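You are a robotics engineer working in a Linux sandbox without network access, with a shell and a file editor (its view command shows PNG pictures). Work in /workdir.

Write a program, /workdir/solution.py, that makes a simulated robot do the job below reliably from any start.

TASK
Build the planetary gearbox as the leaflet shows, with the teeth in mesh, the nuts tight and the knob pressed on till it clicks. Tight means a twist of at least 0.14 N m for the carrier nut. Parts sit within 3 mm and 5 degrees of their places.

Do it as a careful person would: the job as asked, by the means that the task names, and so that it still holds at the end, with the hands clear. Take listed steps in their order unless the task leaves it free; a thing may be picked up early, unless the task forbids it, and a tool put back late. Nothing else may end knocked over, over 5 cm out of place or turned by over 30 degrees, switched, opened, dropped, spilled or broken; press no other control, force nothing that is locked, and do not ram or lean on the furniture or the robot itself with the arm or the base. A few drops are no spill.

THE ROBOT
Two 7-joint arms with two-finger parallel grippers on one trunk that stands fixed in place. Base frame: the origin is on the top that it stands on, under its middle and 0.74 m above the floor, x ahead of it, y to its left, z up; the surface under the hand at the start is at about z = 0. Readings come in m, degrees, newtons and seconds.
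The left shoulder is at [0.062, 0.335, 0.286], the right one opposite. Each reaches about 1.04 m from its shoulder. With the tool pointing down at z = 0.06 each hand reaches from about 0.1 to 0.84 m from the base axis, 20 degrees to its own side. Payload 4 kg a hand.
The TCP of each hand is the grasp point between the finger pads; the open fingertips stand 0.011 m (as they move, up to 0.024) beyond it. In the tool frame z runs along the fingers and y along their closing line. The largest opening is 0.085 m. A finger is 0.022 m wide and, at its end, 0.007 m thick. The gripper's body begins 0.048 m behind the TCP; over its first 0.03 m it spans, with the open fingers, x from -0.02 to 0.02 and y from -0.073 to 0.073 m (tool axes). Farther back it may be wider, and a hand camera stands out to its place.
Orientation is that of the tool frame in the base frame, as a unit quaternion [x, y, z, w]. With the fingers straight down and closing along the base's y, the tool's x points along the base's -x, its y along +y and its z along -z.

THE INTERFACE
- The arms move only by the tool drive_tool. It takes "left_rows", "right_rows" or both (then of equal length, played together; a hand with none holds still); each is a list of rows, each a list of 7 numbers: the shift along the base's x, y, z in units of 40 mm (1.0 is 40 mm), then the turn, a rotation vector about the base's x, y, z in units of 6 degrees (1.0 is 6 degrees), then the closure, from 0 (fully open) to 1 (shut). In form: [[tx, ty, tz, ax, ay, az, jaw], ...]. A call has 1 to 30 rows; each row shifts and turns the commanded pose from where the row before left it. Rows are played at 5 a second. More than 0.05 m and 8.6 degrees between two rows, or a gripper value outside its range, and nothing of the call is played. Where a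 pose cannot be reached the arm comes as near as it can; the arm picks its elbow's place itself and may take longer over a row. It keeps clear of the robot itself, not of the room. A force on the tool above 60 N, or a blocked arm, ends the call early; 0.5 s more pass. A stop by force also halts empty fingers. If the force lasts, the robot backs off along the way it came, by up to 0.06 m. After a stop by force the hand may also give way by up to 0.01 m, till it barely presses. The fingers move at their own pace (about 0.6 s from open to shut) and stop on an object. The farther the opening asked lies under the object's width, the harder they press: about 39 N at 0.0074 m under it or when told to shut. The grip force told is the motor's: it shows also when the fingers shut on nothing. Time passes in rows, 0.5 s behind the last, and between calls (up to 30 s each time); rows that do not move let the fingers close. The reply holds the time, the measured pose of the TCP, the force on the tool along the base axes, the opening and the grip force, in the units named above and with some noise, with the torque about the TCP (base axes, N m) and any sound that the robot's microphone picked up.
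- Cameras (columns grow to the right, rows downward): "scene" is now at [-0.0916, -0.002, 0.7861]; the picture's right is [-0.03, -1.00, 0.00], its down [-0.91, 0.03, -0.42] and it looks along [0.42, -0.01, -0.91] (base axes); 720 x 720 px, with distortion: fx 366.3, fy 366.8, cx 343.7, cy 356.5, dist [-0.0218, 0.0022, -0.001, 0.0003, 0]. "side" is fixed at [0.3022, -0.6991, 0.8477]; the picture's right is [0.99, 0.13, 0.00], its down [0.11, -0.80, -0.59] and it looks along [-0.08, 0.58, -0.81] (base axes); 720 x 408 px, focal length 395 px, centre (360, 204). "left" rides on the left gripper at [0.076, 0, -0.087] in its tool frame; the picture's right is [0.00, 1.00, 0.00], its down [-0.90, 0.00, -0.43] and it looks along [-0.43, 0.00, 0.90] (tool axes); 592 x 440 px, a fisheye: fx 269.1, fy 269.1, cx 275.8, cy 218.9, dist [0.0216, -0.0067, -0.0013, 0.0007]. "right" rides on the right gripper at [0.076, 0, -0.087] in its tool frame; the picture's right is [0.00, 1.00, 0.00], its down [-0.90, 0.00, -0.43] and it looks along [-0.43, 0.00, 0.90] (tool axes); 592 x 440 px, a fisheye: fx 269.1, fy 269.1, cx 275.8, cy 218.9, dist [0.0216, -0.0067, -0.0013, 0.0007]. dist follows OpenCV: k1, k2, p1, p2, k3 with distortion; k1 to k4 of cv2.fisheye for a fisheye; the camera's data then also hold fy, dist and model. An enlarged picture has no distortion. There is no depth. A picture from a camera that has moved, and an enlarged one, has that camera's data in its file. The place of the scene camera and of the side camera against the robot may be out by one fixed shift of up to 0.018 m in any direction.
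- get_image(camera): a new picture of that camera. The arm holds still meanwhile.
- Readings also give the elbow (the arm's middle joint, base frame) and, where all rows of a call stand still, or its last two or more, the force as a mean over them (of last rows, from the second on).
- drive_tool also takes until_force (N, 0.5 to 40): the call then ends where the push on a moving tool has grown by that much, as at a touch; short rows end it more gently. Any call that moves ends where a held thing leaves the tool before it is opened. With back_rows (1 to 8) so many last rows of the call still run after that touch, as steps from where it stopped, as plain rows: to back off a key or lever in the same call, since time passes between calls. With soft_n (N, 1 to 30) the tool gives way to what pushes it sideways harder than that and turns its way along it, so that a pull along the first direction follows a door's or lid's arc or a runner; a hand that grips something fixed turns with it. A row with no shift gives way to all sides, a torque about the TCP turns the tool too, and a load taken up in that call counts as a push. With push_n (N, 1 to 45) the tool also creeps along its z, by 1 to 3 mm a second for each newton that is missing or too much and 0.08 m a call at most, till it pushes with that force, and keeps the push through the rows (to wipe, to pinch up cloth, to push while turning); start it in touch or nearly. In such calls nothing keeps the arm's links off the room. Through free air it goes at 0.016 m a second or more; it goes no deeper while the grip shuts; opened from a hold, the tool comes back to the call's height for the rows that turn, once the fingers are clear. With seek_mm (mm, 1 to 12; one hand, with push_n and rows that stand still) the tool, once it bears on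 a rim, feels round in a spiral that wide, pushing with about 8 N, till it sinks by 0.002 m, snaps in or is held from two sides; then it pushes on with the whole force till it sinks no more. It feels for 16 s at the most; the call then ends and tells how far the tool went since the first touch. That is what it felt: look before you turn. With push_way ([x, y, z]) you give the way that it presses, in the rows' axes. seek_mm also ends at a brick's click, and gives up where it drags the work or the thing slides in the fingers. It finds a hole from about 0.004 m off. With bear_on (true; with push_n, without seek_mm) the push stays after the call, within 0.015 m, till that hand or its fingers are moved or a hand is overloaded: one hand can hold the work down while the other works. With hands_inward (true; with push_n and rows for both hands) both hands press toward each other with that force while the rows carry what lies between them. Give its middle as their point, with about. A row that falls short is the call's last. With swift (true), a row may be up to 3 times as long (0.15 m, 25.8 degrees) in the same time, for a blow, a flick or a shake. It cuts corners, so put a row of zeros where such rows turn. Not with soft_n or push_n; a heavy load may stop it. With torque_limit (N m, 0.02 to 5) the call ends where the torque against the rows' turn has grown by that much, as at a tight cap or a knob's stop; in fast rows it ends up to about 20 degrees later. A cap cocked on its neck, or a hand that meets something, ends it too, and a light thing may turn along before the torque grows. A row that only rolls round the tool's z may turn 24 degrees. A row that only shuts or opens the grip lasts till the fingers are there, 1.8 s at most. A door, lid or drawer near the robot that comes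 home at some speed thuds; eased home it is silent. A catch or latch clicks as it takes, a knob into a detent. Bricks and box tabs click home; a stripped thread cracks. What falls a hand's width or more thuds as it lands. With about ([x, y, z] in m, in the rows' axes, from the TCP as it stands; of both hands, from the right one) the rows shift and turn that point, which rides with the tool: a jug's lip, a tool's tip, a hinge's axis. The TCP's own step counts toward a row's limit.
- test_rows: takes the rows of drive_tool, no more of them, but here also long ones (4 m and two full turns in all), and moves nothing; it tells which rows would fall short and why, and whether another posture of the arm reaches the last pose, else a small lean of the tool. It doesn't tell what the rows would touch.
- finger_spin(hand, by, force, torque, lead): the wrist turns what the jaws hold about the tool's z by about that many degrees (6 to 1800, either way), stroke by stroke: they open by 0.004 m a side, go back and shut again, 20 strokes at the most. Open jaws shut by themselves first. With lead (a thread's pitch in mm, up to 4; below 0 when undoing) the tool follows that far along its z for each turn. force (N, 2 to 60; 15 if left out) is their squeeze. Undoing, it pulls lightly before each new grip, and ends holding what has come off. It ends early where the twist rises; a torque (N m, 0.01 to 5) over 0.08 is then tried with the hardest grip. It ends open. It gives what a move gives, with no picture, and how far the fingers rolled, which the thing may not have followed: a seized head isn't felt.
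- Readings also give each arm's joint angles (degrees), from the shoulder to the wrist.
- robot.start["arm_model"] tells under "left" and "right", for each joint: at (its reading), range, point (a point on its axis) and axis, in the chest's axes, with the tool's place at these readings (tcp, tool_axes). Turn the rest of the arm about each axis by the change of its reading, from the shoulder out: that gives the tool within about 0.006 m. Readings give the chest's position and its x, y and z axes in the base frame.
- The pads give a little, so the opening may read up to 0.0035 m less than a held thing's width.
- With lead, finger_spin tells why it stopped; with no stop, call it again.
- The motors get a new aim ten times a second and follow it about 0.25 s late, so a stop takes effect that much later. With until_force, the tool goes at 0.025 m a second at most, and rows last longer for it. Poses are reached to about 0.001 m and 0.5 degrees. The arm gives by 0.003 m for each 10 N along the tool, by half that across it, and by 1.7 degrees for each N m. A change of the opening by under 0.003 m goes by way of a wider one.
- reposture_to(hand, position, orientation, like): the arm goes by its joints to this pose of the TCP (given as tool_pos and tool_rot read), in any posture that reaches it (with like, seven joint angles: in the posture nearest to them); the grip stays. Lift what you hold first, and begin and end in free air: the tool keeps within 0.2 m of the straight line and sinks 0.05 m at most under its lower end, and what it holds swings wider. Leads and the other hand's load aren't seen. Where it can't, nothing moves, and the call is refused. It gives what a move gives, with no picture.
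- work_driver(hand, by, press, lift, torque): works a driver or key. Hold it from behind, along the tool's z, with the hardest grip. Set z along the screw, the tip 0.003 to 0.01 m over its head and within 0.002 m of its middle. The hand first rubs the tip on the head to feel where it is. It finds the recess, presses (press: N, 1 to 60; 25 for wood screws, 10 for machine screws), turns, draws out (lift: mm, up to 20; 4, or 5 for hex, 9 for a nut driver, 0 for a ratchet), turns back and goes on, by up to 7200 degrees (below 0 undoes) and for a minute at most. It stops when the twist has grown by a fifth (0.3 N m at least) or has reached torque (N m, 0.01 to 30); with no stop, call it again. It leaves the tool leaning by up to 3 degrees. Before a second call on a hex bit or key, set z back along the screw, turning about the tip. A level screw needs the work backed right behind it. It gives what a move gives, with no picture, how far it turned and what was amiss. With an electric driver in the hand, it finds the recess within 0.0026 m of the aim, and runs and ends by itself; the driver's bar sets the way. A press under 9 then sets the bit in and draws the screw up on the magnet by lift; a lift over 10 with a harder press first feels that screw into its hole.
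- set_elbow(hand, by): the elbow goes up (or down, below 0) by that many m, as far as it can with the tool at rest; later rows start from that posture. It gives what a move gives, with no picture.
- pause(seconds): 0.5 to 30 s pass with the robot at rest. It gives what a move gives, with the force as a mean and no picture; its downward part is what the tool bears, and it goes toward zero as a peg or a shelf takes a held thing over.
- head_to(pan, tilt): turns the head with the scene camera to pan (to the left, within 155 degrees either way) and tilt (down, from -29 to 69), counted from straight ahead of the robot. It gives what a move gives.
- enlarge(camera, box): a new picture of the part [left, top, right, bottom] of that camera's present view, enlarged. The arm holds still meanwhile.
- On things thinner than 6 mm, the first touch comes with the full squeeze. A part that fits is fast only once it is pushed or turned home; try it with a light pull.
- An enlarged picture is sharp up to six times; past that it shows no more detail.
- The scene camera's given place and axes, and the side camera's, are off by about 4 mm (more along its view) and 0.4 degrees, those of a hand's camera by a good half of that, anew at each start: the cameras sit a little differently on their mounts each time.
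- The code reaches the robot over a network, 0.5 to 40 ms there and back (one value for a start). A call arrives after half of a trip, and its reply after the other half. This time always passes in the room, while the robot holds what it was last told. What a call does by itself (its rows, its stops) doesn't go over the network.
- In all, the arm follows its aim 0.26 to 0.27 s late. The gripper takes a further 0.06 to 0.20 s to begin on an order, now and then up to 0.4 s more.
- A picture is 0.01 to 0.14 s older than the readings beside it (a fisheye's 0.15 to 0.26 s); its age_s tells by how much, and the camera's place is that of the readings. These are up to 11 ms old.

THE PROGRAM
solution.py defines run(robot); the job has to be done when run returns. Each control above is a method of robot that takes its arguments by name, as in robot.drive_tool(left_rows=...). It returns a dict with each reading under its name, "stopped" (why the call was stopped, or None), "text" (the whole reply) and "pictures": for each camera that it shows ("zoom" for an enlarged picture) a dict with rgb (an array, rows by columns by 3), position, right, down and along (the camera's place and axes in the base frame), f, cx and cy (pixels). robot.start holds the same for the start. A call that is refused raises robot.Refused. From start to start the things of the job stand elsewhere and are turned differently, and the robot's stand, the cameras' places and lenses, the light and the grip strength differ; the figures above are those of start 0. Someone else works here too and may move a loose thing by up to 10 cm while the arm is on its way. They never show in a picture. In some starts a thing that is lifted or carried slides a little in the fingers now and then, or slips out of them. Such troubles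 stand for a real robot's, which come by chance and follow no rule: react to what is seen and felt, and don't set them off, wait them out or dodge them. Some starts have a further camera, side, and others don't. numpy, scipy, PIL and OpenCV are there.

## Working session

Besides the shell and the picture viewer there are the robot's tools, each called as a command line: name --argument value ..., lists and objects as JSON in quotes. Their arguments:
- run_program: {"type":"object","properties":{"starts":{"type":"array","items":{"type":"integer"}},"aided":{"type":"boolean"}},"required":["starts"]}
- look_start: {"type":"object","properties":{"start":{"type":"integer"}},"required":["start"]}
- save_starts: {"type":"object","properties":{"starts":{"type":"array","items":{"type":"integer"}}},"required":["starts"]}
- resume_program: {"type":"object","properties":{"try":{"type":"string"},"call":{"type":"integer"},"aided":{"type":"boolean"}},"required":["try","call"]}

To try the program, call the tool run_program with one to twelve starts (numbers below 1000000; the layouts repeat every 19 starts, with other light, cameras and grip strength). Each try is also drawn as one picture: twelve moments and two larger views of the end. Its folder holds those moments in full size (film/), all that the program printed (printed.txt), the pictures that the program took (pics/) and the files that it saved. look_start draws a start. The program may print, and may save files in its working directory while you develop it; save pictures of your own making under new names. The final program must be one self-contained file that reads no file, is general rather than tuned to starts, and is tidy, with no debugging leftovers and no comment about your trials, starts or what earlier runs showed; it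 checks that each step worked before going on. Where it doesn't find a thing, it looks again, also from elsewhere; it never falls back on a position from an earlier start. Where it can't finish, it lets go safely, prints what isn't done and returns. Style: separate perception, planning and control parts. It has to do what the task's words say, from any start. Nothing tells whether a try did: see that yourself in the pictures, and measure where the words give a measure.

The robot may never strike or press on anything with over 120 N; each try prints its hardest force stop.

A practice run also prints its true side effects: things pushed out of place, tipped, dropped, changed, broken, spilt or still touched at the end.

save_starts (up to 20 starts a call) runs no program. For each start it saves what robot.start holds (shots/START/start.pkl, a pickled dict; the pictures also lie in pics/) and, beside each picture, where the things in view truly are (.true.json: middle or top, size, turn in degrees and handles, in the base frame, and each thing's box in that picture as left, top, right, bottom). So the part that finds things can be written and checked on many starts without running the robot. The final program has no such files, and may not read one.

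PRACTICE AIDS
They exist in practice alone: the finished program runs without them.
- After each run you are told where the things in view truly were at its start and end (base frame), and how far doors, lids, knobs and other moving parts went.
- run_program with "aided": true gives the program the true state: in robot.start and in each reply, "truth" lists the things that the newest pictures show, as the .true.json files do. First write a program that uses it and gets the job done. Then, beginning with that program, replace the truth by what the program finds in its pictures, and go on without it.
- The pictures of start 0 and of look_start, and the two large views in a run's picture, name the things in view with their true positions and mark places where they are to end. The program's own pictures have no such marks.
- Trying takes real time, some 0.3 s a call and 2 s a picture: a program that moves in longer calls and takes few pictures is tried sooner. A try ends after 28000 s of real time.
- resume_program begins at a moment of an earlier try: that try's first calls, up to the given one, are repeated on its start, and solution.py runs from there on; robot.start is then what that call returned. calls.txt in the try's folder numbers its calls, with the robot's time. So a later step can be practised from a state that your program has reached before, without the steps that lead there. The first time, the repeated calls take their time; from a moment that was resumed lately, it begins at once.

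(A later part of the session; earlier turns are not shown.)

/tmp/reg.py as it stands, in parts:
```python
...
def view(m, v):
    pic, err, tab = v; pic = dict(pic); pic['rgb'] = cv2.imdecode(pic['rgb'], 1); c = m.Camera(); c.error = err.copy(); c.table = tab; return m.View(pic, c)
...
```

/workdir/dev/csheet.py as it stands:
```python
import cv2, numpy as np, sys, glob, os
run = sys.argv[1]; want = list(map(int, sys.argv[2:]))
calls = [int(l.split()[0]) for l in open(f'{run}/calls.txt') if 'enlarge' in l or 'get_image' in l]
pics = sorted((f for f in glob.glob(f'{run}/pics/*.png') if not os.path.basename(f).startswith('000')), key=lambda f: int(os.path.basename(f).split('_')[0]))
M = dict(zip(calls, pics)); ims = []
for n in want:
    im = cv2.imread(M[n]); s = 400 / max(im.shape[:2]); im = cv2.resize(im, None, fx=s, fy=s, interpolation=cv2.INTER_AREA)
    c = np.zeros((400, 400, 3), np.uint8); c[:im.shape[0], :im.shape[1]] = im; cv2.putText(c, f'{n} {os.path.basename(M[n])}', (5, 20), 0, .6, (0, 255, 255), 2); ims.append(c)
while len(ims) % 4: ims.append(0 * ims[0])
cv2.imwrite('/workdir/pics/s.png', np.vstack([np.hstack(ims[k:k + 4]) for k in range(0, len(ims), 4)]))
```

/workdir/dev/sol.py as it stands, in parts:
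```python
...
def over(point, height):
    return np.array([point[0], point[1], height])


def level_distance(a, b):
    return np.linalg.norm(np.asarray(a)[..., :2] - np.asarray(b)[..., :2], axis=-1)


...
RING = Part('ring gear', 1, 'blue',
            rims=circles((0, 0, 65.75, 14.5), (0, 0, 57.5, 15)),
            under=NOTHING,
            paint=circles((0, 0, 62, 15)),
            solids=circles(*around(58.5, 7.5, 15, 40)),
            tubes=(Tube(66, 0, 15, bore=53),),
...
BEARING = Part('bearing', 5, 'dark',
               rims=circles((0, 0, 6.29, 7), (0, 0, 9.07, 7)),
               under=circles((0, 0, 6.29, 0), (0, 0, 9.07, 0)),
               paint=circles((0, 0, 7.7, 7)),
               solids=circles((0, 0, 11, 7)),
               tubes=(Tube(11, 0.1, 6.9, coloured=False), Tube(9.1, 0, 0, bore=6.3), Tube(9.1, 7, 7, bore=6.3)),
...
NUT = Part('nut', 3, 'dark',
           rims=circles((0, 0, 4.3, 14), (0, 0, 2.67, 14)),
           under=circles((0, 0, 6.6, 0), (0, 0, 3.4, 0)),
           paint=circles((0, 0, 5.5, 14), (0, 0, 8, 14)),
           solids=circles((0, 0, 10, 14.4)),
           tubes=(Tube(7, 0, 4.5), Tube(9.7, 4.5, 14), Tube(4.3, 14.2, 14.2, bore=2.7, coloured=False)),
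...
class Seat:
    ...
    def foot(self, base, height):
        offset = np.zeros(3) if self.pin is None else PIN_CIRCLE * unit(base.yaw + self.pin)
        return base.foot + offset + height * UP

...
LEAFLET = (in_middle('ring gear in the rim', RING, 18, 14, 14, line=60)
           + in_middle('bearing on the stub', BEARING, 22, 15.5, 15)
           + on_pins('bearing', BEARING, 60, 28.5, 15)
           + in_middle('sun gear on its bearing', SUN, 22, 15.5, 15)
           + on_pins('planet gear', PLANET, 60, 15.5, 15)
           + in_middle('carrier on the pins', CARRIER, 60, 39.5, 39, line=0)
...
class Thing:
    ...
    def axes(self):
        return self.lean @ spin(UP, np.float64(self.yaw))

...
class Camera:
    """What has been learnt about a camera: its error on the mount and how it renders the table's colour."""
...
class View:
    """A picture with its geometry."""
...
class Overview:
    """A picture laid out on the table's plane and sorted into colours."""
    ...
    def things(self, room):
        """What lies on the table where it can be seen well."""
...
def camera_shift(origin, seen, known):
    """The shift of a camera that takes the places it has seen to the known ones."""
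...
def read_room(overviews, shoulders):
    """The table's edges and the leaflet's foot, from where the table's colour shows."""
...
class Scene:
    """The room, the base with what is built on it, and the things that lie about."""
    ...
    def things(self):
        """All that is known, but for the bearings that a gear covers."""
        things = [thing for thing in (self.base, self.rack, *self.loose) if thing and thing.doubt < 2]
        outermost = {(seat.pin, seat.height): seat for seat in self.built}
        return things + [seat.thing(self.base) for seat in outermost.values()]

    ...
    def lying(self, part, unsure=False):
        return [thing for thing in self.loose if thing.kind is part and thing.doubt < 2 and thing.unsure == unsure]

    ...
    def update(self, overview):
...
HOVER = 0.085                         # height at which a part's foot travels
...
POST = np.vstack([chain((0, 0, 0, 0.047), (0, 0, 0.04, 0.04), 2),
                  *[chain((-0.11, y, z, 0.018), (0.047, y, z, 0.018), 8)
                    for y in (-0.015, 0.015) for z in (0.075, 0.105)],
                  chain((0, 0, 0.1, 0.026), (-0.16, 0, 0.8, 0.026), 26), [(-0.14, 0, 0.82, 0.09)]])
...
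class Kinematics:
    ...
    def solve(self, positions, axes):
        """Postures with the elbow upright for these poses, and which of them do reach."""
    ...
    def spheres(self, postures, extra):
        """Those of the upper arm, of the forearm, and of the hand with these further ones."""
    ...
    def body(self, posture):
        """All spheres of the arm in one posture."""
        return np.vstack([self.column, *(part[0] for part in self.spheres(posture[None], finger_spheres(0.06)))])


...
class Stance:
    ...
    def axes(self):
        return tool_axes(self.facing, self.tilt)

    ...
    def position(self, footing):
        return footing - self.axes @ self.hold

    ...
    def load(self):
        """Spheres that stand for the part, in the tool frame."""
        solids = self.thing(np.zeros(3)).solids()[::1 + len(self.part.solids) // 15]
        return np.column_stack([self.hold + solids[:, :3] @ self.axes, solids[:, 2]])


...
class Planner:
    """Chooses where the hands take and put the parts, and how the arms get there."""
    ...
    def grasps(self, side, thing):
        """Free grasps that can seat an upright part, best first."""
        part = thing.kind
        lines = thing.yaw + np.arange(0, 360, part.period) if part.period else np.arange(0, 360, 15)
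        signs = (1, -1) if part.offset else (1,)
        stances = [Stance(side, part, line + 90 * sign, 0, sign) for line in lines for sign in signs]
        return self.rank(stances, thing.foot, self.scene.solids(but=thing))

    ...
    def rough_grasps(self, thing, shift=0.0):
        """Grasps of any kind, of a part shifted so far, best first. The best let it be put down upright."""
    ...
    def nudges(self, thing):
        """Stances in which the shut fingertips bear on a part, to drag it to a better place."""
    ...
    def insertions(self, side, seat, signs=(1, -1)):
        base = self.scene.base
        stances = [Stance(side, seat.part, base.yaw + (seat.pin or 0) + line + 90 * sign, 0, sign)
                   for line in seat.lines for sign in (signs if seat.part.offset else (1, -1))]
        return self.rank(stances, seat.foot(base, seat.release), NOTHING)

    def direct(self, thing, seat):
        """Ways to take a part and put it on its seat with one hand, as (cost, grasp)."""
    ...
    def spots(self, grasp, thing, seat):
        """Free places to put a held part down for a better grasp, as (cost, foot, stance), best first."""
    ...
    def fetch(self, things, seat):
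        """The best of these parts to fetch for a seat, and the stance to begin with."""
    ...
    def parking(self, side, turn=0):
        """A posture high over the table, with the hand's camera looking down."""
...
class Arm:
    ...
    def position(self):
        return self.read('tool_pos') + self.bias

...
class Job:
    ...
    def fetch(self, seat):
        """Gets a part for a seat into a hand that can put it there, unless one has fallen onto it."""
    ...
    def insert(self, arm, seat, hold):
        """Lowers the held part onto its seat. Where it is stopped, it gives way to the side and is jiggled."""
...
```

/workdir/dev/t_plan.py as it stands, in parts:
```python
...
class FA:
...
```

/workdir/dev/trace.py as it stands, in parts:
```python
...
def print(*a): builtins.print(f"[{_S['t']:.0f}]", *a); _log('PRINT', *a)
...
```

```bash
cd /workdir; cat > dev/t_replay.py <<'EOF'
from t_plan import *
import json, glob, os
def pic(f):
    d = json.load(open(f[:-4] + '.json')); d['rgb'] = cv2.imread(f)[..., ::-1].copy(); return d
def survey(n, run='037'):
    r = pickle.load(open(f'/workdir/shots/{n}/start.pkl', 'rb')); K, S = spheres(r['arm_model'], r)
    sc = Scene(); arms = {s: FA(s, K[s], r[s + '_joint angles']) for s in K}; pl = Planner(arms, sc)
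    fs = sorted(f for f in glob.glob(f'/workdir/runs/{run}_start{n}/pics/*.png') if not os.path.basename(f).startswith('000'))
    cams = {c: Camera() for c in ('scene', 'left', 'right')}
    def ov(f):
        sp = np.vstack([POST] + [a.kinematics.body(a.posture) for a in arms.values()])
        return Overview(View(pic(f), cams[os.path.basename(f)[4:-4]]), sp)
    feet = np.array([k.foot for k in K.values()]); first = [ov(fs[0])]; sc.room = read_room(first, feet)
    for a in arms.values(): a.posture = pl.parking(a.side); a.parked = True
    o = [ov(f) for f in fs[1:4]]; sc.room = read_room(first + o, feet)
    for x in o[:2]: sc.update(x)
    known = [t for t in (sc.base, sc.rack, *sc.loose) if t]
    o[2].view.camera.shift += camera_shift(o[2].view.origin, o[2].things(sc.room), known)
    sc.update(ov(fs[4])); sc.surveyed = True
    return sc, arms, pl, fs
def show(st): return f'{st.side} f{st.facing % 360:.0f} t{st.tilt:.0f} s{st.sign} rough{st.rough} drag{None if st.drag is None else np.round(st.drag*1000)} cost{st.cost:.1f} risk{st.risk:.1f}'
if __name__ == '__main__':
    n = int(sys.argv[1]); sc, arms, pl, fs = survey(n)
    print(sc.room, [a.kinematics.foot for a in arms.values()])
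    for t in sc.things(): print(getattr(t.kind, 'name', t.kind), np.round(t.foot, 3), t.doubt)
    part, seat, true = (RING, LEAFLET[0], [.228, .429]) if n == 216 else (NUT, LEAFLET[12], [.133, -.316])
    th = min(sc.lying(part), key=lambda t: np.linalg.norm(t.foot[:2] - true))
    for exact in (0, 1):
        if exact: th.foot[:2] = true; th.exact = True
        print('direct', [(round(c, 1), show(g)) for c, g in pl.direct(th, seat)])
        for s in arms: print(s, [show(g) for g in pl.grasps(s, th)[:4]], [show(g) for g in pl.insertions(s, seat)])
        rg = pl.rough_grasps(th); print('rough', len(rg), *[show(g) + f' spots {len(pl.spots(g, th, seat))}' for g in rg[:6]], sep='\n  ')
        print('nudges', *[show(g) for g in pl.nudges(th)[:4]], sep='\n  ')
EOF
cd dev; (timeout 200 python t_replay.py 216 > /tmp/a.txt 2>&1 &); timeout 200 python t_replay.py 213 2>&1 | cut -c1-600; sleep 5; echo; cut -c1-600 /tmp/a.txt
```

```text
Room(edges=[(array([1., 0., 0.]), np.float64(0.7375000000000012)), (array([-1., -0., -0.]), np.float64(0.09249999999999964)), (array([0., 1., 0.]), np.float64(0.5349999999999673)), (array([-0., -1., -0.]), np.float64(0.7075000000000062))], walls=[(array([1., 0., 0.]), np.float64(0.7375000000000012)), (array([0., 1., 0.]), np.float64(0.5349999999999673))], leaflet=(array([ 0.52080315, -0.13242238,  0.        ]), array([ 0.9998477 , -0.01745241,  0.        ]), np.float64(0.21003346250698215))) [array([0.06  , 0.3298, 0.    ]), array([ 0.06  , -0.3302,  0.    ])]
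base [ 0.288 -0.102  0.   ] 0
rack [ 0.282 -0.31   0.   ] 0
bearing [ 0.282 -0.398  0.012] 0
bearing [ 0.282 -0.354  0.012] 0
bearing [ 0.282 -0.31   0.012] 0
bearing [ 0.282 -0.266  0.012] 0
bearing [ 0.282 -0.222  0.012] 0
ring gear [0.203 0.095 0.   ] 0
sun gear [0.373 0.155 0.   ] 0
planet gear [0.18  0.315 0.   ] 0
planet gear [0.436 0.015 0.   ] 0
planet gear [0.441 0.257 0.   ] 0
carrier [ 0.426 -0.244  0.   ] 0
nut [ 0.13  -0.313  0.   ] 1
knob [ 0.492 -0.417  0.   ] 0
nut [ 0.268 -0.475  0.   ] 0
nut [ 0.315 -0.483  0.   ] 0
direct []
left [] ['left f328 t0 s-1 roughFalse dragNone cost1.1 risk0.0', 'left f148 t0 s1 roughFalse dragNone cost2.7 risk0.0']
right [] ['right f328 t0 s-1 roughFalse dragNone cost1.4 risk0.0', 'right f148 t0 s1 roughFalse dragNone cost1.7 risk0.0']
rough
  4
  left f10 t-30 s1 roughTrue dragNone cost11.2 risk3.2 spots 3
  left f20 t-30 s1 roughTrue dragNone cost12.0 risk3.2 spots 3
  left f360 t-30 s1 roughTrue dragNone cost20.0 risk3.2 spots 3
  left f30 t-30 s1 roughTrue dragNone cost24.2 risk3.2 spots 3
nudges
direct []
left [] ['left f328 t0 s-1 roughFalse dragNone cost1.1 risk0.0', 'left f148 t0 s1 roughFalse dragNone cost2.7 risk0.0']
right [] ['right f328 t0 s-1 roughFalse dragNone cost1.4 risk0.0', 'right f148 t0 s1 roughFalse dragNone cost1.7 risk0.0']
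rough
  9
  left f10 t-30 s1 roughTrue dragNone cost9.0 risk3.2 spots 3
  left f20 t-30 s1 roughTrue dragNone cost10.9 risk3.2 spots 3
  left f360 t-30 s1 roughTrue dragNone cost11.5 risk3.2 spots 3
  left f190 t55 s1 roughTrue dragNone cost17.1 risk4.4 spots 3
  left f30 t-30 s1 roughTrue dragNone cost17.7 risk3.2 spots 3
  left f190 t47 s1 roughTrue dragNone cost20.4 risk4.2 spots 3
nudges

Room(edges=[(array([ 1.00000000e+00, -2.48026204e-16,  0.00000000e+00]), np.float64(0.7425000000000012)), (array([-1.00000000e+00,  2.48026204e-16, -0.00000000e+00]), np.float64(0.08749999999999955)), (array([ 2.48026204e-16,  1.00000000e+00, -0.00000000e+00]), np.float64(0.8399999999999608)), (array([-2.48026204e-16, -1.00000000e+00,  0.00000000e+00]), np.float64(0.4150000000000125))], walls=[(array([ 1.00000000e+00, -2.48026204e-16,  0.00000000e+00]), np.float64(0.7425000000000012)), (array([ 2.48026204e-16,  1.00000000e+00, -0.00000000e+00]), np.float64(0.8399999999999608))], leaflet=(array
base [0.279 0.205 0.   ] 0
rack [ 0.278 -0.045  0.   ] 0
bearing [ 0.272 -0.133  0.012] 0
bearing [ 0.275 -0.089  0.012] 0
bearing [ 0.278 -0.045  0.012] 0
bearing [ 0.281 -0.001  0.012] 0
bearing [0.284 0.043 0.012] 0
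ring gear [0.225 0.428 0.   ] 0
sun gear [0.348 0.407 0.   ] 0
planet gear [0.416 0.154 0.   ] 0
planet gear [0.456 0.395 0.   ] 0
carrier [0.439 0.049 0.   ] 0
knob [ 0.375 -0.061  0.   ] 0
nut [0.218 0.055 0.   ] 0
nut [0.37  0.085 0.   ] 0
nut [ 0.478 -0.105  0.   ] 0
direct [(np.float64(5.4), 'right f345 t0 s1 roughFalse dragNone cost2.8 risk0.0'), (np.float64(14.9), 'right f165 t0 s-1 roughFalse dragNone cost12.3 risk0.0')]
left [] ['left f30 t0 s1 roughFalse dragNone cost1.8 risk0.0', 'left f210 t0 s-1 roughFalse dragNone cost2.1 risk0.0', 'left f330 t0 s-1 roughFalse dragNone cost2.2 risk0.0']
right ['right f345 t0 s1 roughFalse dragNone cost2.8 risk0.0', 'right f165 t0 s-1 roughFalse dragNone cost12.3 risk0.0'] ['right f90 t0 s-1 roughFalse dragNone cost1.1 risk0.0', 'right f30 t0 s1 roughFalse dragNone cost1.2 risk0.0', 'right f150 t0 s1 roughFalse dragNone cost1.5 risk0.0', 'right f330 t0 s-1 roughFalse dragNone cost1.6 risk0.0', 'right f210 t0 s-1 roughFalse dragNone cost2.1 risk0.0']
rough
  134
  right f60 t10 s1 roughTrue dragNone cost3.9 risk2.5 spots 3
  right f50 t10 s1 roughTrue dragNone cost4.0 risk2.5 spots 3
  right f40 t10 s1 roughTrue dragNone cost4.0 risk2.5 spots 3
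  right f70 t10 s1 roughTrue dragNone cost4.1 risk2.5 spots 3
  right f30 t10 s1 roughTrue dragNone cost4.3 risk2.5 spots 3
  right f330 t-10 s1 roughTrue dragNone cost4.5 risk2.5 spots 3
nudges
  left f30 t-10 s1 roughTrue drag[-10.  -2.   0.] cost32.9 risk30.5
  left f40 t-10 s1 roughTrue drag[-10.  -2.   0.] cost33.0 risk30.5
  left f20 t-10 s1 roughTrue drag[-10.  -2.   0.] cost33.0 risk30.5
  left f50 t-10 s1 roughTrue drag[-10.  -2.   0.] cost33.1 risk30.5
direct []
left [] ['left f30 t0 s1 roughFalse dragNone cost1.8 risk0.0', 'left f210 t0 s-1 roughFalse dragNone cost2.1 risk0.0', 'left f330 t0 s-1 roughFalse dragNone cost2.2 risk0.0']
right [] ['right f90 t0 s-1 roughFalse dragNone cost1.1 risk0.0', 'right f30 t0 s1 roughFalse dragNone cost1.2 risk0.0', 'right f150 t0 s1 roughFalse dragNone cost1.5 risk0.0', 'right f330 t0 s-1 roughFalse dragNone cost1.6 risk0.0', 'right f210 t0 s-1 roughFalse dragNone cost2.1 risk0.0']
rough
  140
  right f60 t10 s1 roughTrue dragNone cost3.9 risk2.5 spots 3
  right f50 t10 s1 roughTrue dragNone cost4.0 risk2.5 spots 3
  right f40 t10 s1 roughTrue dragNone cost4.0 risk2.5 spots 3
  right f30 t10 s1 roughTrue dragNone cost4.2 risk2.5 spots 3
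  right f70 t10 s1 roughTrue dragNone cost4.2 risk2.5 spots 3
  right f330 t-10 s1 roughTrue dragNone cost4.5 risk2.5 spots 3
nudges
  left f30 t-10 s1 roughTrue drag[-10.  -2.   0.] cost32.8 risk30.5
  left f40 t-10 s1 roughTrue drag[-10.  -2.   0.] cost32.9 risk30.5
  left f20 t-10 s1 roughTrue drag[-10.  -2.   0.] cost32.9 risk30.5
  left f50 t-10 s1 roughTrue drag[-10.  -2.   0.] cost33.0 risk30.5
```

```bash
cd /workdir; python dev/csheet.py runs/037_start216 34 41 44 47; sed -n 618,734p src/b_vision.py
```

```text
        scores = shared / (covered + 1) + 0.4 * ((rims * shown).sum(0) + 0.4) / (shown.sum(0) + 0.8)
        best = np.tile(np.argsort(-scores)[:20], 8)
        middles, turns = middles[best], turns[best]
    return settled(Thing.posed(part, feet[best[0]], axes[best[0]])), scores.max()


def locate_stray(views, part, place, span, known):
    """The likeliest pose, within span of a place, of a part that is none of the known things, and its score."""
    line = np.arange(-span, span + MM, 2.5 * MM)
    points = lattice(place[0] + line, place[1] + line, np.arange(5, 66, 3) * MM)
    reach = 1.5 * (span + part.radius) + 0.02
    middle = over(place, max(place[2], 0.02))
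    silhouettes = [Silhouette(view, part, middle, reach, known, int(reach / 0.7 / MM)) for view in views]
    fullness = sum(np.sqrt(silhouette.fullness(points) + 1e-3) for silhouette in silhouettes)
    leans = (0, 30) if part.offset else (0, 40, 80) if part.reversible else (0, 60, 120, 180)
    fits, least = [], 0.65 * fullness.max()
    while len(fits) < 6 * len(leans) and fullness.max() > least:
        middle = points[fullness.argmax()]
        fullness[level_distance(points, middle) < 1.1 * part.radius] = 0
        silhouettes = [Silhouette(view, part, middle, 1.5 * part.radius, known) for view in views]
        fits += [fit_pose(silhouettes, part, middle, lean) for lean in leans]
    return max(fits, key=lambda fit: fit[1], default=(None, 0))


def settled(thing):
    """A fitted part, standing flat if it does within the fit's error. Of two like faces the upper is its top."""
    part = thing.kind
    middle, axis = thing.place(part.middle * UP), thing.lean[:, 2]
    axis = -axis if axis[2] < 0 and part.reversible else axis
    axis = UP if axis[2] > np.cos(max(2 * MM / part.radius, 0.04)) else axis
    foot = middle - part.middle * axis
    for floor in (0, PLATE_TOP) if axis is UP else ():
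        foot[2] = floor if -2 * MM < foot[2] - floor < 1.5 * MM else foot[2]
    return Thing(part, foot, thing.yaw, True, leaning(axis))


# ======================================================================
# Perception: what is known of the table
# ======================================================================

class Scene:
    """The room, the base with what is built on it, and the things that lie about."""

    def __init__(self):
        self.room = Room()
        self.base = self.rack = None
        self.loose, self.built = [], []
        self.surveyed = False         # what turns up after that may have fallen

    def things(self):
        """All that is known, but for the bearings that a gear covers."""
        things = [thing for thing in (self.base, self.rack, *self.loose) if thing and thing.doubt < 2]
        outermost = {(seat.pin, seat.height): seat for seat in self.built}
        return things + [seat.thing(self.base) for seat in outermost.values()]

    def solids(self, but=None):
        return np.vstack([thing.solids() for thing in self.things() if thing is not but] + [NOTHING])

    def lying(self, part, unsure=False):
        return [thing for thing in self.loose if thing.kind is part and thing.doubt < 2 and thing.unsure == unsure]

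    def lacks(self, part):
        """Whether fewer of a part are known than the kit has."""
        return len(self.lying(part)) + sum(seat.part is part for seat in self.built) < part.count

    def seat_of(self, thing):
        """The free seat that a bearing has fallen onto, if any. There it stays, for the fingers can't get round it."""
        return next((seat for seat in LEAFLET if seat.part is thing.kind is BEARING and seat not in self.built
                     and np.linalg.norm(thing.foot - seat.foot(self.base, seat.height)) < 2 * MM), None)

    def add(self, thing):
        """Notes a part that has been measured, in place of what was supposed to lie there."""
        self.loose = [other for other in self.loose if level_distance(other.footing, thing.footing) > 0.016
                      or other.exact and not other.unsure and other.doubt < 2] + [thing]

    def update(self, overview):
        seen = overview.things(self.room)
        for thing in seen:
            if thing.kind == 'base' and not (self.base and level_distance(self.base.foot, thing.foot) < 0.02):
                thing.yaw = nearest(thing.yaw, self.base.yaw, 90) if self.base else thing.yaw
                self.base = thing
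            elif thing.kind == 'rack' and not (self.rack and level_distance(self.rack.foot, thing.foot) < 0.018):
                self.move_rack(thing)
        fixtures = [thing for thing in (self.base, self.rack, *self.lying(BEARING)) if thing]
        taken = np.vstack([thing.solids() for thing in fixtures] + [NOTHING])
        new = [thing for thing in seen
               if isinstance(thing.kind, Part) and (level_distance(taken, thing.foot) > taken[:, 2] + 0.004).all()]
        gone = []
        for thing in self.loose:
            near = [other for other in new
                    if other.kind is thing.kind and level_distance(other.foot, thing.footing) < 0.018]
            if near:
                new.remove(near[0])
                thing.doubt -= thing.doubt > near[0].doubt
            elif thing.kind is not BEARING and not thing.tipped and thing.foot[2] < 0.005:
                gone += [thing] * bool(overview.shows(thing, thing.kind.radius + 0.02))
        for thing in gone:
            thing.doubt += 1 + any(other.kind is thing.kind for other in new)
        if self.surveyed and self.lacks(BEARING):
            new += [Thing(BEARING, speck.foot) for speck in new if speck.kind is NUT]
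        for thing in new:
            thing.unsure = self.surveyed
        self.loose = [thing for thing in self.loose if thing.doubt < 3] + new

    def move_rack(self, rack):
        """Notes the rack's place, and that of the bearings on it."""
        pegs = np.array([(k * RACK_PITCH, 0, PEG_TOP) for k in range(-2, 3)])
        if self.rack:
            rack.yaw = nearest(rack.yaw, self.rack.yaw, 180)
            for thing in [thing for thing in self.loose if thing.kind is BEARING]:
                distances = np.linalg.norm(self.rack.place(pegs) - thing.foot, axis=1)
                if distances.min() < 0.02:
                    thing.foot = rack.place(pegs)[distances.argmin()]
                    thing.exact, thing.unsure, thing.doubt = False, False, 0
        else:
            self.loose += [Thing(BEARING, foot) for foot in rack.place(pegs)]
        self.rack = rack
```

```bash
cd /workdir/dev; cat > /tmp/r216.py <<'EOF'
import sys; sys.path.insert(0,'/workdir/dev')
from t_replay import *
sc, arms, pl, fs = survey(216)
cams = {c: Camera() for c in ('scene', 'left', 'right')}
def ov(f):
    sp = np.vstack([POST] + [a.kinematics.body(a.posture) for a in arms.values()])
    return Overview(View(pic(f), cams[os.path.basename(f)[4:-4]]), sp)
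def dump(tag):
    print(tag, [(t.kind.name[:4], np.round(t.foot[:2], 3).tolist(), t.doubt, t.unsure) for t in sc.loose if t.kind is not BEARING or t.unsure])
sc.surveyed = False
arms['left'].posture = pl.parking('left', 45)
for f in fs[5:8]:
    sc.update(ov(f)); dump(os.path.basename(f))
sc.surveyed = True
for f in fs[8:16]: print(os.path.basename(f), json.load(open(f[:-4]+'.json'))['position'])
th = sc.lying(RING)[0]
th.foot[:2] = [.228, .429]; th.exact = True
for yaw in (0, 90, 180, 270):
    sc.base.yaw += 90
    try: t, g = pl.fetch([th], LEAFLET[0]); print(show(g))
    except Setback as e: print(e)
EOF
timeout 250 python /tmp/r216.py 2>&1 | cut -c1-900
```

```text
017_left.png [('ring', [0.225, 0.428], 0, False), ('sun ', [0.348, 0.407], 0, False), ('plan', [0.416, 0.154], 0, False), ('plan', [0.456, 0.395], 0, False), ('carr', [0.439, 0.049], 0, False), ('knob', [0.375, -0.061], 0, False), ('nut', [0.218, 0.055], 0, False), ('nut', [0.37, 0.085], 0, False), ('nut', [0.478, -0.105], 0, False), ('plan', [0.124, 0.557], 0, False)]
020_scene.png [('ring', [0.225, 0.428], 0, False), ('sun ', [0.348, 0.407], 0, False), ('plan', [0.416, 0.154], 0, False), ('plan', [0.456, 0.395], 0, False), ('carr', [0.439, 0.049], 0, False), ('knob', [0.375, -0.061], 0, False), ('nut', [0.218, 0.055], 0, False), ('nut', [0.37, 0.085], 0, False), ('nut', [0.478, -0.105], 0, False), ('plan', [0.124, 0.557], 0, False)]
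022_scene.png [('ring', [0.225, 0.428], 0, False), ('sun ', [0.348, 0.407], 0, False), ('plan', [0.416, 0.154], 0, False), ('plan', [0.456, 0.395], 0, False), ('carr', [0.439, 0.049], 0, False), ('knob', [0.375, -0.061], 0, False), ('nut', [0.218, 0.055], 0, False), ('nut', [0.37, 0.085], 0, False), ('nut', [0.478, -0.105], 0, False), ('plan', [0.124, 0.557], 0, False)]
028_zoom.png [0.3443, 0.1654, 0.2025]
032_zoom.png [0.3082, 0.2754, 0.2021]
036_zoom.png [0.2057, 0.2218, 0.2022]
041_zoom.png [0.2843, 0.3533, 0.2017]
043_scene.png [-0.0954, 0.0402, 0.7925]
050_zoom.png [0.2345, 0.1503, 0.2023]
054_zoom.png [0.3488, 0.1732, 0.2028]
058_zoom.png [0.306, 0.281, 0.2021]
right f60 t10 s1 roughTrue dragNone cost3.9 risk2.5
right f60 t10 s1 roughTrue dragNone cost3.9 risk2.5
right f60 t10 s1 roughTrue dragNone cost3.9 risk2.5
right f60 t10 s1 roughTrue dragNone cost3.9 risk2.5
```

View /workdir/pics/s.png

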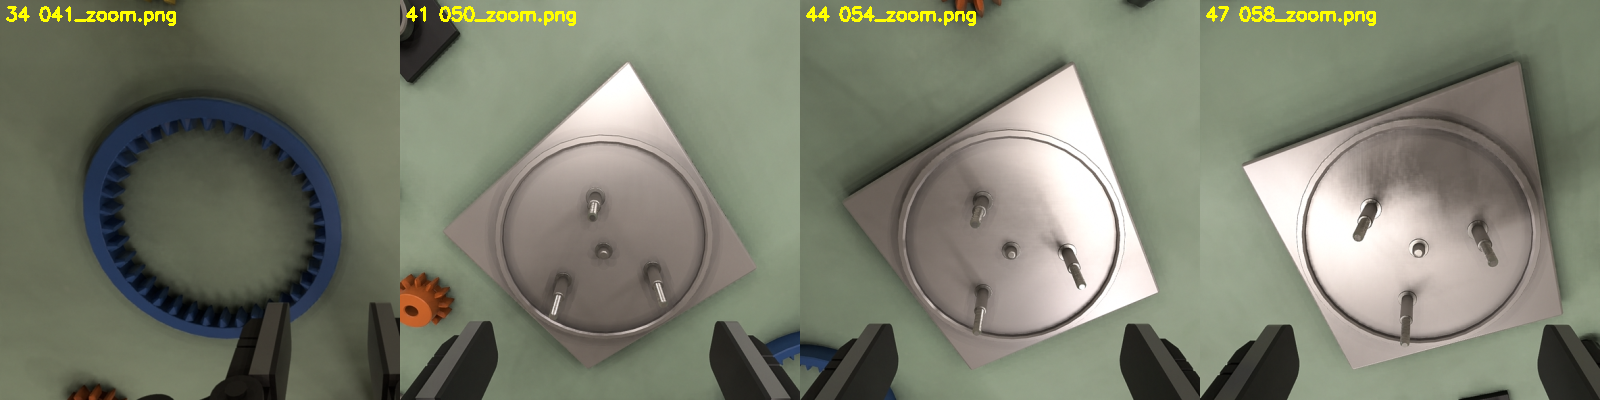

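```bash
cd /workdir; sed -n 165,265p src/b_vision.py; sed -n 424,446p src/b_vision.py; sed -n 95,150p src/a_kit.py
```

```text
        if distance > 1.2 * radius + 0.01:
            hidden |= rays @ centre > np.sqrt(distance**2 - radius**2)
    return cv2.resize(hidden.astype(np.uint8), MAP.shape[1::-1], interpolation=cv2.INTER_NEAREST) > 0


class Overview:
    """A picture laid out on the table's plane and sorted into colours."""

    def __init__(self, view, robot_spheres):
        self.view = view
        hidden = hidden_by(robot_spheres, view.origin)
        if view.camera.table is None:
            view.learn_table_colour(MAP[AHEAD][~hidden[AHEAD]])
        log = view.sample(view.log, MAP)
        tint = cv2.blur(np.nan_to_num(log) - view.camera.table.astype(np.float32), (3, 3))
        plain = (np.linalg.norm(chroma(tint), axis=-1) < 0.06) & (abs(tint[..., 1]) < 0.33) & ~hidden
        self.table = cv2.morphologyEx(plain.astype(np.uint8), cv2.MORPH_OPEN, disc(0.008)) > 0
        weight = cv2.blur(self.table.astype(np.float32), (41, 41))
        total = cv2.blur(np.where(self.table[..., None], log, 0).astype(np.float32), (41, 41))
        bare = (total + 0.02 * view.camera.table) / (weight[..., None] + 0.02)
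        self.labels = view.labels(log, bare[..., 1])
        self.contrast = abs(log - bare).max(-1) + 2 * np.linalg.norm(chroma(log - bare), axis=-1)
        self.masked = hidden | (self.labels == LABELS['unseen'])
        sharp = view.picture['f'] * view.origin[2] / ((MAP - view.origin)**2).sum(-1) > 1 / (5 * MM)
        self.clearance = sharp * CELL * cv2.distanceTransform((~self.masked).astype(np.uint8), cv2.DIST_L2, 5)

    def shows(self, thing, margin):
        """Whether the picture shows the table sharply for this far round a thing's middle."""
        return self.clearance[cell_of(thing.foot)] > margin

    def blobs(self, colour, allowed, gaps=CELL):
        """The patches of a colour, each as the map points in it."""
        mask = ((self.labels == LABELS[colour]) & allowed).astype(np.uint8)
        count, index, stats, _ = cv2.connectedComponentsWithStats(cv2.morphologyEx(mask, cv2.MORPH_CLOSE, disc(gaps)))
        for k in range(1, count):
            if stats[k, cv2.CC_STAT_AREA] * CELL**2 > (7 * MM)**2:
                yield MAP[index == k]

    def things(self, room):
        """What lies on the table where it can be seen well."""
        free = room.open_table(MAP)
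        found = []
        for part, least, most in ((RING, 0.09, 0.17), (SUN, 0.02, 0.08), (PLANET, 0.02, 0.08),
                                  (CARRIER, 0.04, 0.11), (KNOB, 0.018, 0.065)):
            for points in self.blobs(part.colour, free, 2 * CELL):
                centre = circle_centre(points) if part is RING else points.mean(0) * [1, 1, 0]
                if least < bounding_box(points)[1][0] < most and len(points) * CELL**2 > (15 * MM)**2:
                    lobes = (((points - centre) @ [1, 1j, 0])**3).sum()
                    found.append(Thing(part, centre, np.angle(lobes, deg=True) / 3 if part.period else 0.0))
        found += self.oblongs('base', (PLATE_HALF, PLATE_HALF), 'grey', free)
        found += self.oblongs('rack', RACK_HALF, 'dark', free)
        bulk = np.vstack([thing.solids() for thing in found] + [NOTHING])
        found += [Thing(NUT, spot) for spot in self.specks(free)
                  if (level_distance(bulk, spot) > bulk[:, 2] + 0.008).all()]
        for thing in found:
            thing.doubt = 0 if self.shows(thing, 0.025) else 1
        return [thing for thing in found if self.shows(thing, 0.01) and self.stands_alone(thing)]

    def specks(self, free):
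        """Places where something of a nut's size differs from the table round it."""
        inner, outer = disc(0.0075).astype(np.float32), disc(0.027) - np.pad(disc(0.017), 4).astype(np.float32)
        contrast = np.fmin(self.contrast, 0.8).astype(np.float32)
        shown = (~self.masked).astype(np.float32)
        round_about = cv2.filter2D(contrast * shown, -1, outer) / (cv2.filter2D(shown, -1, outer) + 1e-3)
        scores = cv2.filter2D(contrast, -1, inner / inner.sum()) - round_about
        dull = np.isin(self.labels, [LABELS[name] for name in ('table', 'grey', 'dark')]).astype(np.float32)
        peaks = (scores == cv2.dilate(scores, disc(0.015))) & (scores > 0.36) & (round_about < 0.3)
        peaks &= (cv2.blur(dull, (9, 9)) > 0.7) & ~self.masked
        return MAP[peaks & (cv2.erode(free.astype(np.uint8), disc(0.015)) > 0)] * [1, 1, 0]

    def oblongs(self, kind, half, colour, free):
        """The thing with this outline, if the picture has its colour inside of it and the table outside."""
        shown = free & ~self.masked
        table = self.labels == LABELS['table']
        image = cv2.blur((((self.labels == LABELS[colour]) * 1.0 - table) * shown).astype(np.float32), (3, 3))
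        points, normals = outline(*half, 12)
        probes = np.vstack([points - 0.005 * normals, points + 0.005 * normals])
        weights = np.repeat([1, -1], len(points)) / len(points)

        def best_of(centres, yaws):
            places = (centres[:, None] + probes @ spin(UP, yaw).T - MAP[0, 0] for yaw in yaws)
            scores = np.array([remap(image, place[..., 1::-1] / CELL, 0) @ weights for place in places])
            turn, place = np.unravel_index(scores.argmax(), scores.shape)
            return scores.max(), centres[place], yaws[turn]

        centres = MAP[::2, ::2][cv2.blur((shown & ~table).astype(np.float32), (9, 9))[::2, ::2] > 0.8] * [1, 1, 0]
        if not len(centres):
            return []
        _, centre, yaw = best_of(centres, np.arange(0, 90 if half[0] == half[1] else 180, 4.0))
        nearby = lattice(range(-5, 6), range(-5, 6), [0]) * MM
        score, centre, yaw = best_of(centre + nearby, yaw + np.arange(-4, 4.1, 0.5))
        return [Thing(kind, centre, yaw)] if score > 1.15 else []

    def stands_alone(self, thing):
        """Whether the table shows round a part, as it doesn't round one that is printed or built in."""
        if not isinstance(thing.kind, Part):
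            return True
        cells = [cell_of(thing.foot + (thing.kind.radius + 0.017) * unit(a)) for a in range(0, 360, 15)]
        shown = [self.labels[cell] == LABELS['table'] for cell in cells if not self.masked[cell]]
        return sum(shown) > 0.3 * len(shown)



def locate_part(view, guess, span, heights=(0,), slack=(0.3 * MM, 0.1, 0.1), hinge=unit(0), turn=0):
    """Searches for a part within span of the guess, at these heights over it and turned by up to turn.

    Gives None if the part isn't there.
    """
    part = guess.kind
    step = (1.2 if part in (RING, CARRIER) else 0.8) * MM
    matcher, mask = Matcher(view, guess.foot, 0.45 * step), view.mask(part.colour)
    line = np.arange(-int(span / step), int(span / step) + 1) * step
    best, best_score = None, -1
    for height in heights:
        shifts = lattice(line, line, [height])
        for yaw in guess.yaw + np.arange(-turn, turn + 1, 2):
            scores = matcher.part_score(Thing(part, guess.foot, yaw, lean=guess.lean), shifts, mask)
            if scores.max() > best_score:
                best, best_score = Thing(part, guess.foot + shifts[scores.argmax()], yaw, lean=guess.lean), scores.max()
    thing, support = refine_part(view, best, slack, hinge)
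    painted = view.sample(mask, thing.place(on_circles(part.paint, 24)[0]), 0).mean()
    return thing if support > 0.25 and painted > 0.5 else None


    return [(*distance * unit(a)[:2], radius, z) for a in np.arange(count) * 360 / count]


def across(width, *heights, headings=range(0, 360, 10), at=(0, 0)):
    """Handles (point, closing line, width) with level closing lines, from mm."""
    return [(*np.append(at[:2], z) * MM, *unit(heading), width * MM) for z in heights for heading in headings]


def at_spokes(count, distance, width, heights, lines):
    """Such handles evenly round the axis, with closing lines at these angles to the spokes."""
    return [handle for spoke in np.arange(count) * 360 / count
            for handle in across(width, *heights, headings=spoke + np.array(lines), at=distance * unit(spoke))]


def by_faces(height, radius):
    """Handles that close along the axis."""
    return [(*over(radius * unit(angle), height / 2) * MM, *sign * UP, height * MM)
            for angle in range(0, 360, 45) for sign in (1, -1)]


@dataclass(frozen=True)
class Tube:
    """A piece of a shape, in mm. A flat one is a mark on a face."""
    radius: float
    bottom: float
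    top: float
    bore: float = 0.0
    coloured: bool = True
    at: tuple = (0, 0)

    def contains(self, points):
        out, up = level_distance(points, self.at), points[:, 2]
        return (self.bore <= out) & (out <= self.radius) & (self.bottom - 0.4 < up) & (up < self.top + 0.4)


@dataclass(frozen=True, eq=False)
class Part:
    """A part of the kit, upright, with the origin in the middle of its foot."""
    name: str
    count: int
    colour: str
    rims: np.ndarray      # circular edges that show from above
    under: np.ndarray     # those that show from below
    paint: np.ndarray     # circles that lie on faces of its colour
    solids: np.ndarray    # upright cylinders that make up its bulk, by their top circles
    tubes: tuple          # its shape as it shows from any side
    middle: float         # height of its bulk's middle
    handles: list         # all ways to get hold of it
    width: float          # between the pads, in the grasp that can seat it
    tips: float           # height of the fingertips over its foot
    offset: float = 0.0   # from its axis to the TCP, along the closing line
    period: float = 0.0   # turn after which it looks the same, if it isn't round
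    twist: float = 0.0    # turn to and fro that helps it onto its seat
    side: float = 90.0    # the lean at which it rests on its side
    reversible: bool = False
```

```bash
cd /workdir/dev; sed -i 's/return sc, arms, pl, fs$/sc.ov = ov; return sc, arms, pl, fs/' t_replay.py; cat > /tmp/r216.py <<'EOF'
import sys; sys.path.insert(0,'/workdir/dev')
from t_replay import *
sc, arms, pl, fs = survey(216); ov = sc.ov
def dump(tag):
    print(tag, [(t.kind.name[:4], np.round(t.foot[:2], 3).tolist(), t.doubt, t.unsure) for t in sc.loose if t.kind is not BEARING or t.unsure], np.round(sc.base.foot, 3))
sc.surveyed = False
arms['left'].posture = pl.parking('left', 45)
for f in fs[5:7]: sc.update(ov(f))
sc.surveyed = True; sc.update(ov(fs[7])); dump('022')
th = sc.lying(RING)[0]; t, g = pl.fetch([th], LEAFLET[0]); print(show(g))
arms['left'].posture = pl.parking('left')
arms['right'].posture = arms['right'].kinematics.solve(g.position(over(th.foot, HOVER))[None], g.axes[None])[0][0]
th.foot[:2] = [.228, .429]; th.exact = True
o = ov(fs[12]); print([(getattr(t.kind, 'name', t.kind), np.round(t.foot[:2], 3).tolist(), t.doubt) for t in o.things(sc.room)])
sc.update(o); dump('043')
t, g = pl.fetch([th], LEAFLET[0]); print(show(g))
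EOF
cat > /tmp/r213.py <<'EOF'
import sys; sys.path.insert(0,'/workdir/dev')
from t_replay import *
sc, arms, pl, fs = survey(213); ov = sc.ov
th = min(sc.lying(NUT), key=lambda t: t.foot[0]); t, g = pl.fetch([th], LEAFLET[12]); print(show(g))
hov = arms['left'].kinematics.solve(g.position(over(th.foot, HOVER))[None], g.axes[None])[0][0]
for f in fs[5:]:
    if 'zoom' in f: continue
    late = int(os.path.basename(f)[:3]) > 580
    arms['left'].posture = hov if late else pl.parking('left')
    o = ov(f); print(os.path.basename(f), [(getattr(t.kind, 'name', t.kind), np.round(t.foot[:2], 3).tolist(), t.doubt) for t in o.things(sc.room) if level_distance(t.foot, th.foot) < 0.12], flush=True)
for f in fs[-11:-9]: print(os.path.basename(f), json.load(open(f[:-4]+'.json'))['position'])
EOF
(timeout 100 python /tmp/r213.py > /tmp/a.txt 2>&1 &) ; timeout 100 python /tmp/r216.py 2>&1 | cut -c1-900; sleep 8; cut -c1-300 /tmp/a.txt; cd ..; python dev/csheet.py runs/037_start213 529 535 537 553
```

```text
022 [('ring', [0.225, 0.428], 0, False), ('sun ', [0.348, 0.407], 0, False), ('plan', [0.416, 0.154], 0, False), ('plan', [0.456, 0.395], 0, False), ('carr', [0.439, 0.049], 0, False), ('knob', [0.375, -0.061], 0, False), ('nut', [0.218, 0.055], 0, False), ('nut', [0.37, 0.085], 0, False), ('nut', [0.478, -0.105], 0, False), ('plan', [0.124, 0.557], 0, False)] [0.279 0.205 0.   ]
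right f345 t0 s1 roughFalse dragNone cost2.8 risk0.0
[('ring gear', [0.225, 0.409], 1), ('nut', [0.218, 0.055], 0), ('nut', [0.48, -0.108], 0)]
043 [('ring', [0.228, 0.429], 0, False), ('sun ', [0.348, 0.407], 0, False), ('plan', [0.416, 0.154], 0, False), ('plan', [0.456, 0.395], 0, False), ('carr', [0.439, 0.049], 0, False), ('knob', [0.375, -0.061], 0, False), ('nut', [0.218, 0.055], 0, False), ('nut', [0.37, 0.085], 0, False), ('nut', [0.478, -0.105], 0, False), ('plan', [0.124, 0.557], 0, False), ('ring', [0.225, 0.409], 1, True)] [0.279 0.205 0.   ]
left f30 t-10 s1 roughTrue drag[ -4. -20.   0.] cost32.8 risk30.5
left f10 t-30 s1 roughTrue dragNone cost11.2 risk3.2
016_scene.png [('nut', [0.13, -0.31], 1)]
058_scene.png [('nut', [0.13, -0.31], 1)]
106_scene.png [('nut', [0.13, -0.31], 1)]
139_scene.png [('nut', [0.13, -0.31], 1)]
171_scene.png [('nut', [0.13, -0.31], 1)]
191_scene.png [('nut', [0.13, -0.31], 1)]
226_scene.png [('nut', [0.13, -0.31], 1)]
```

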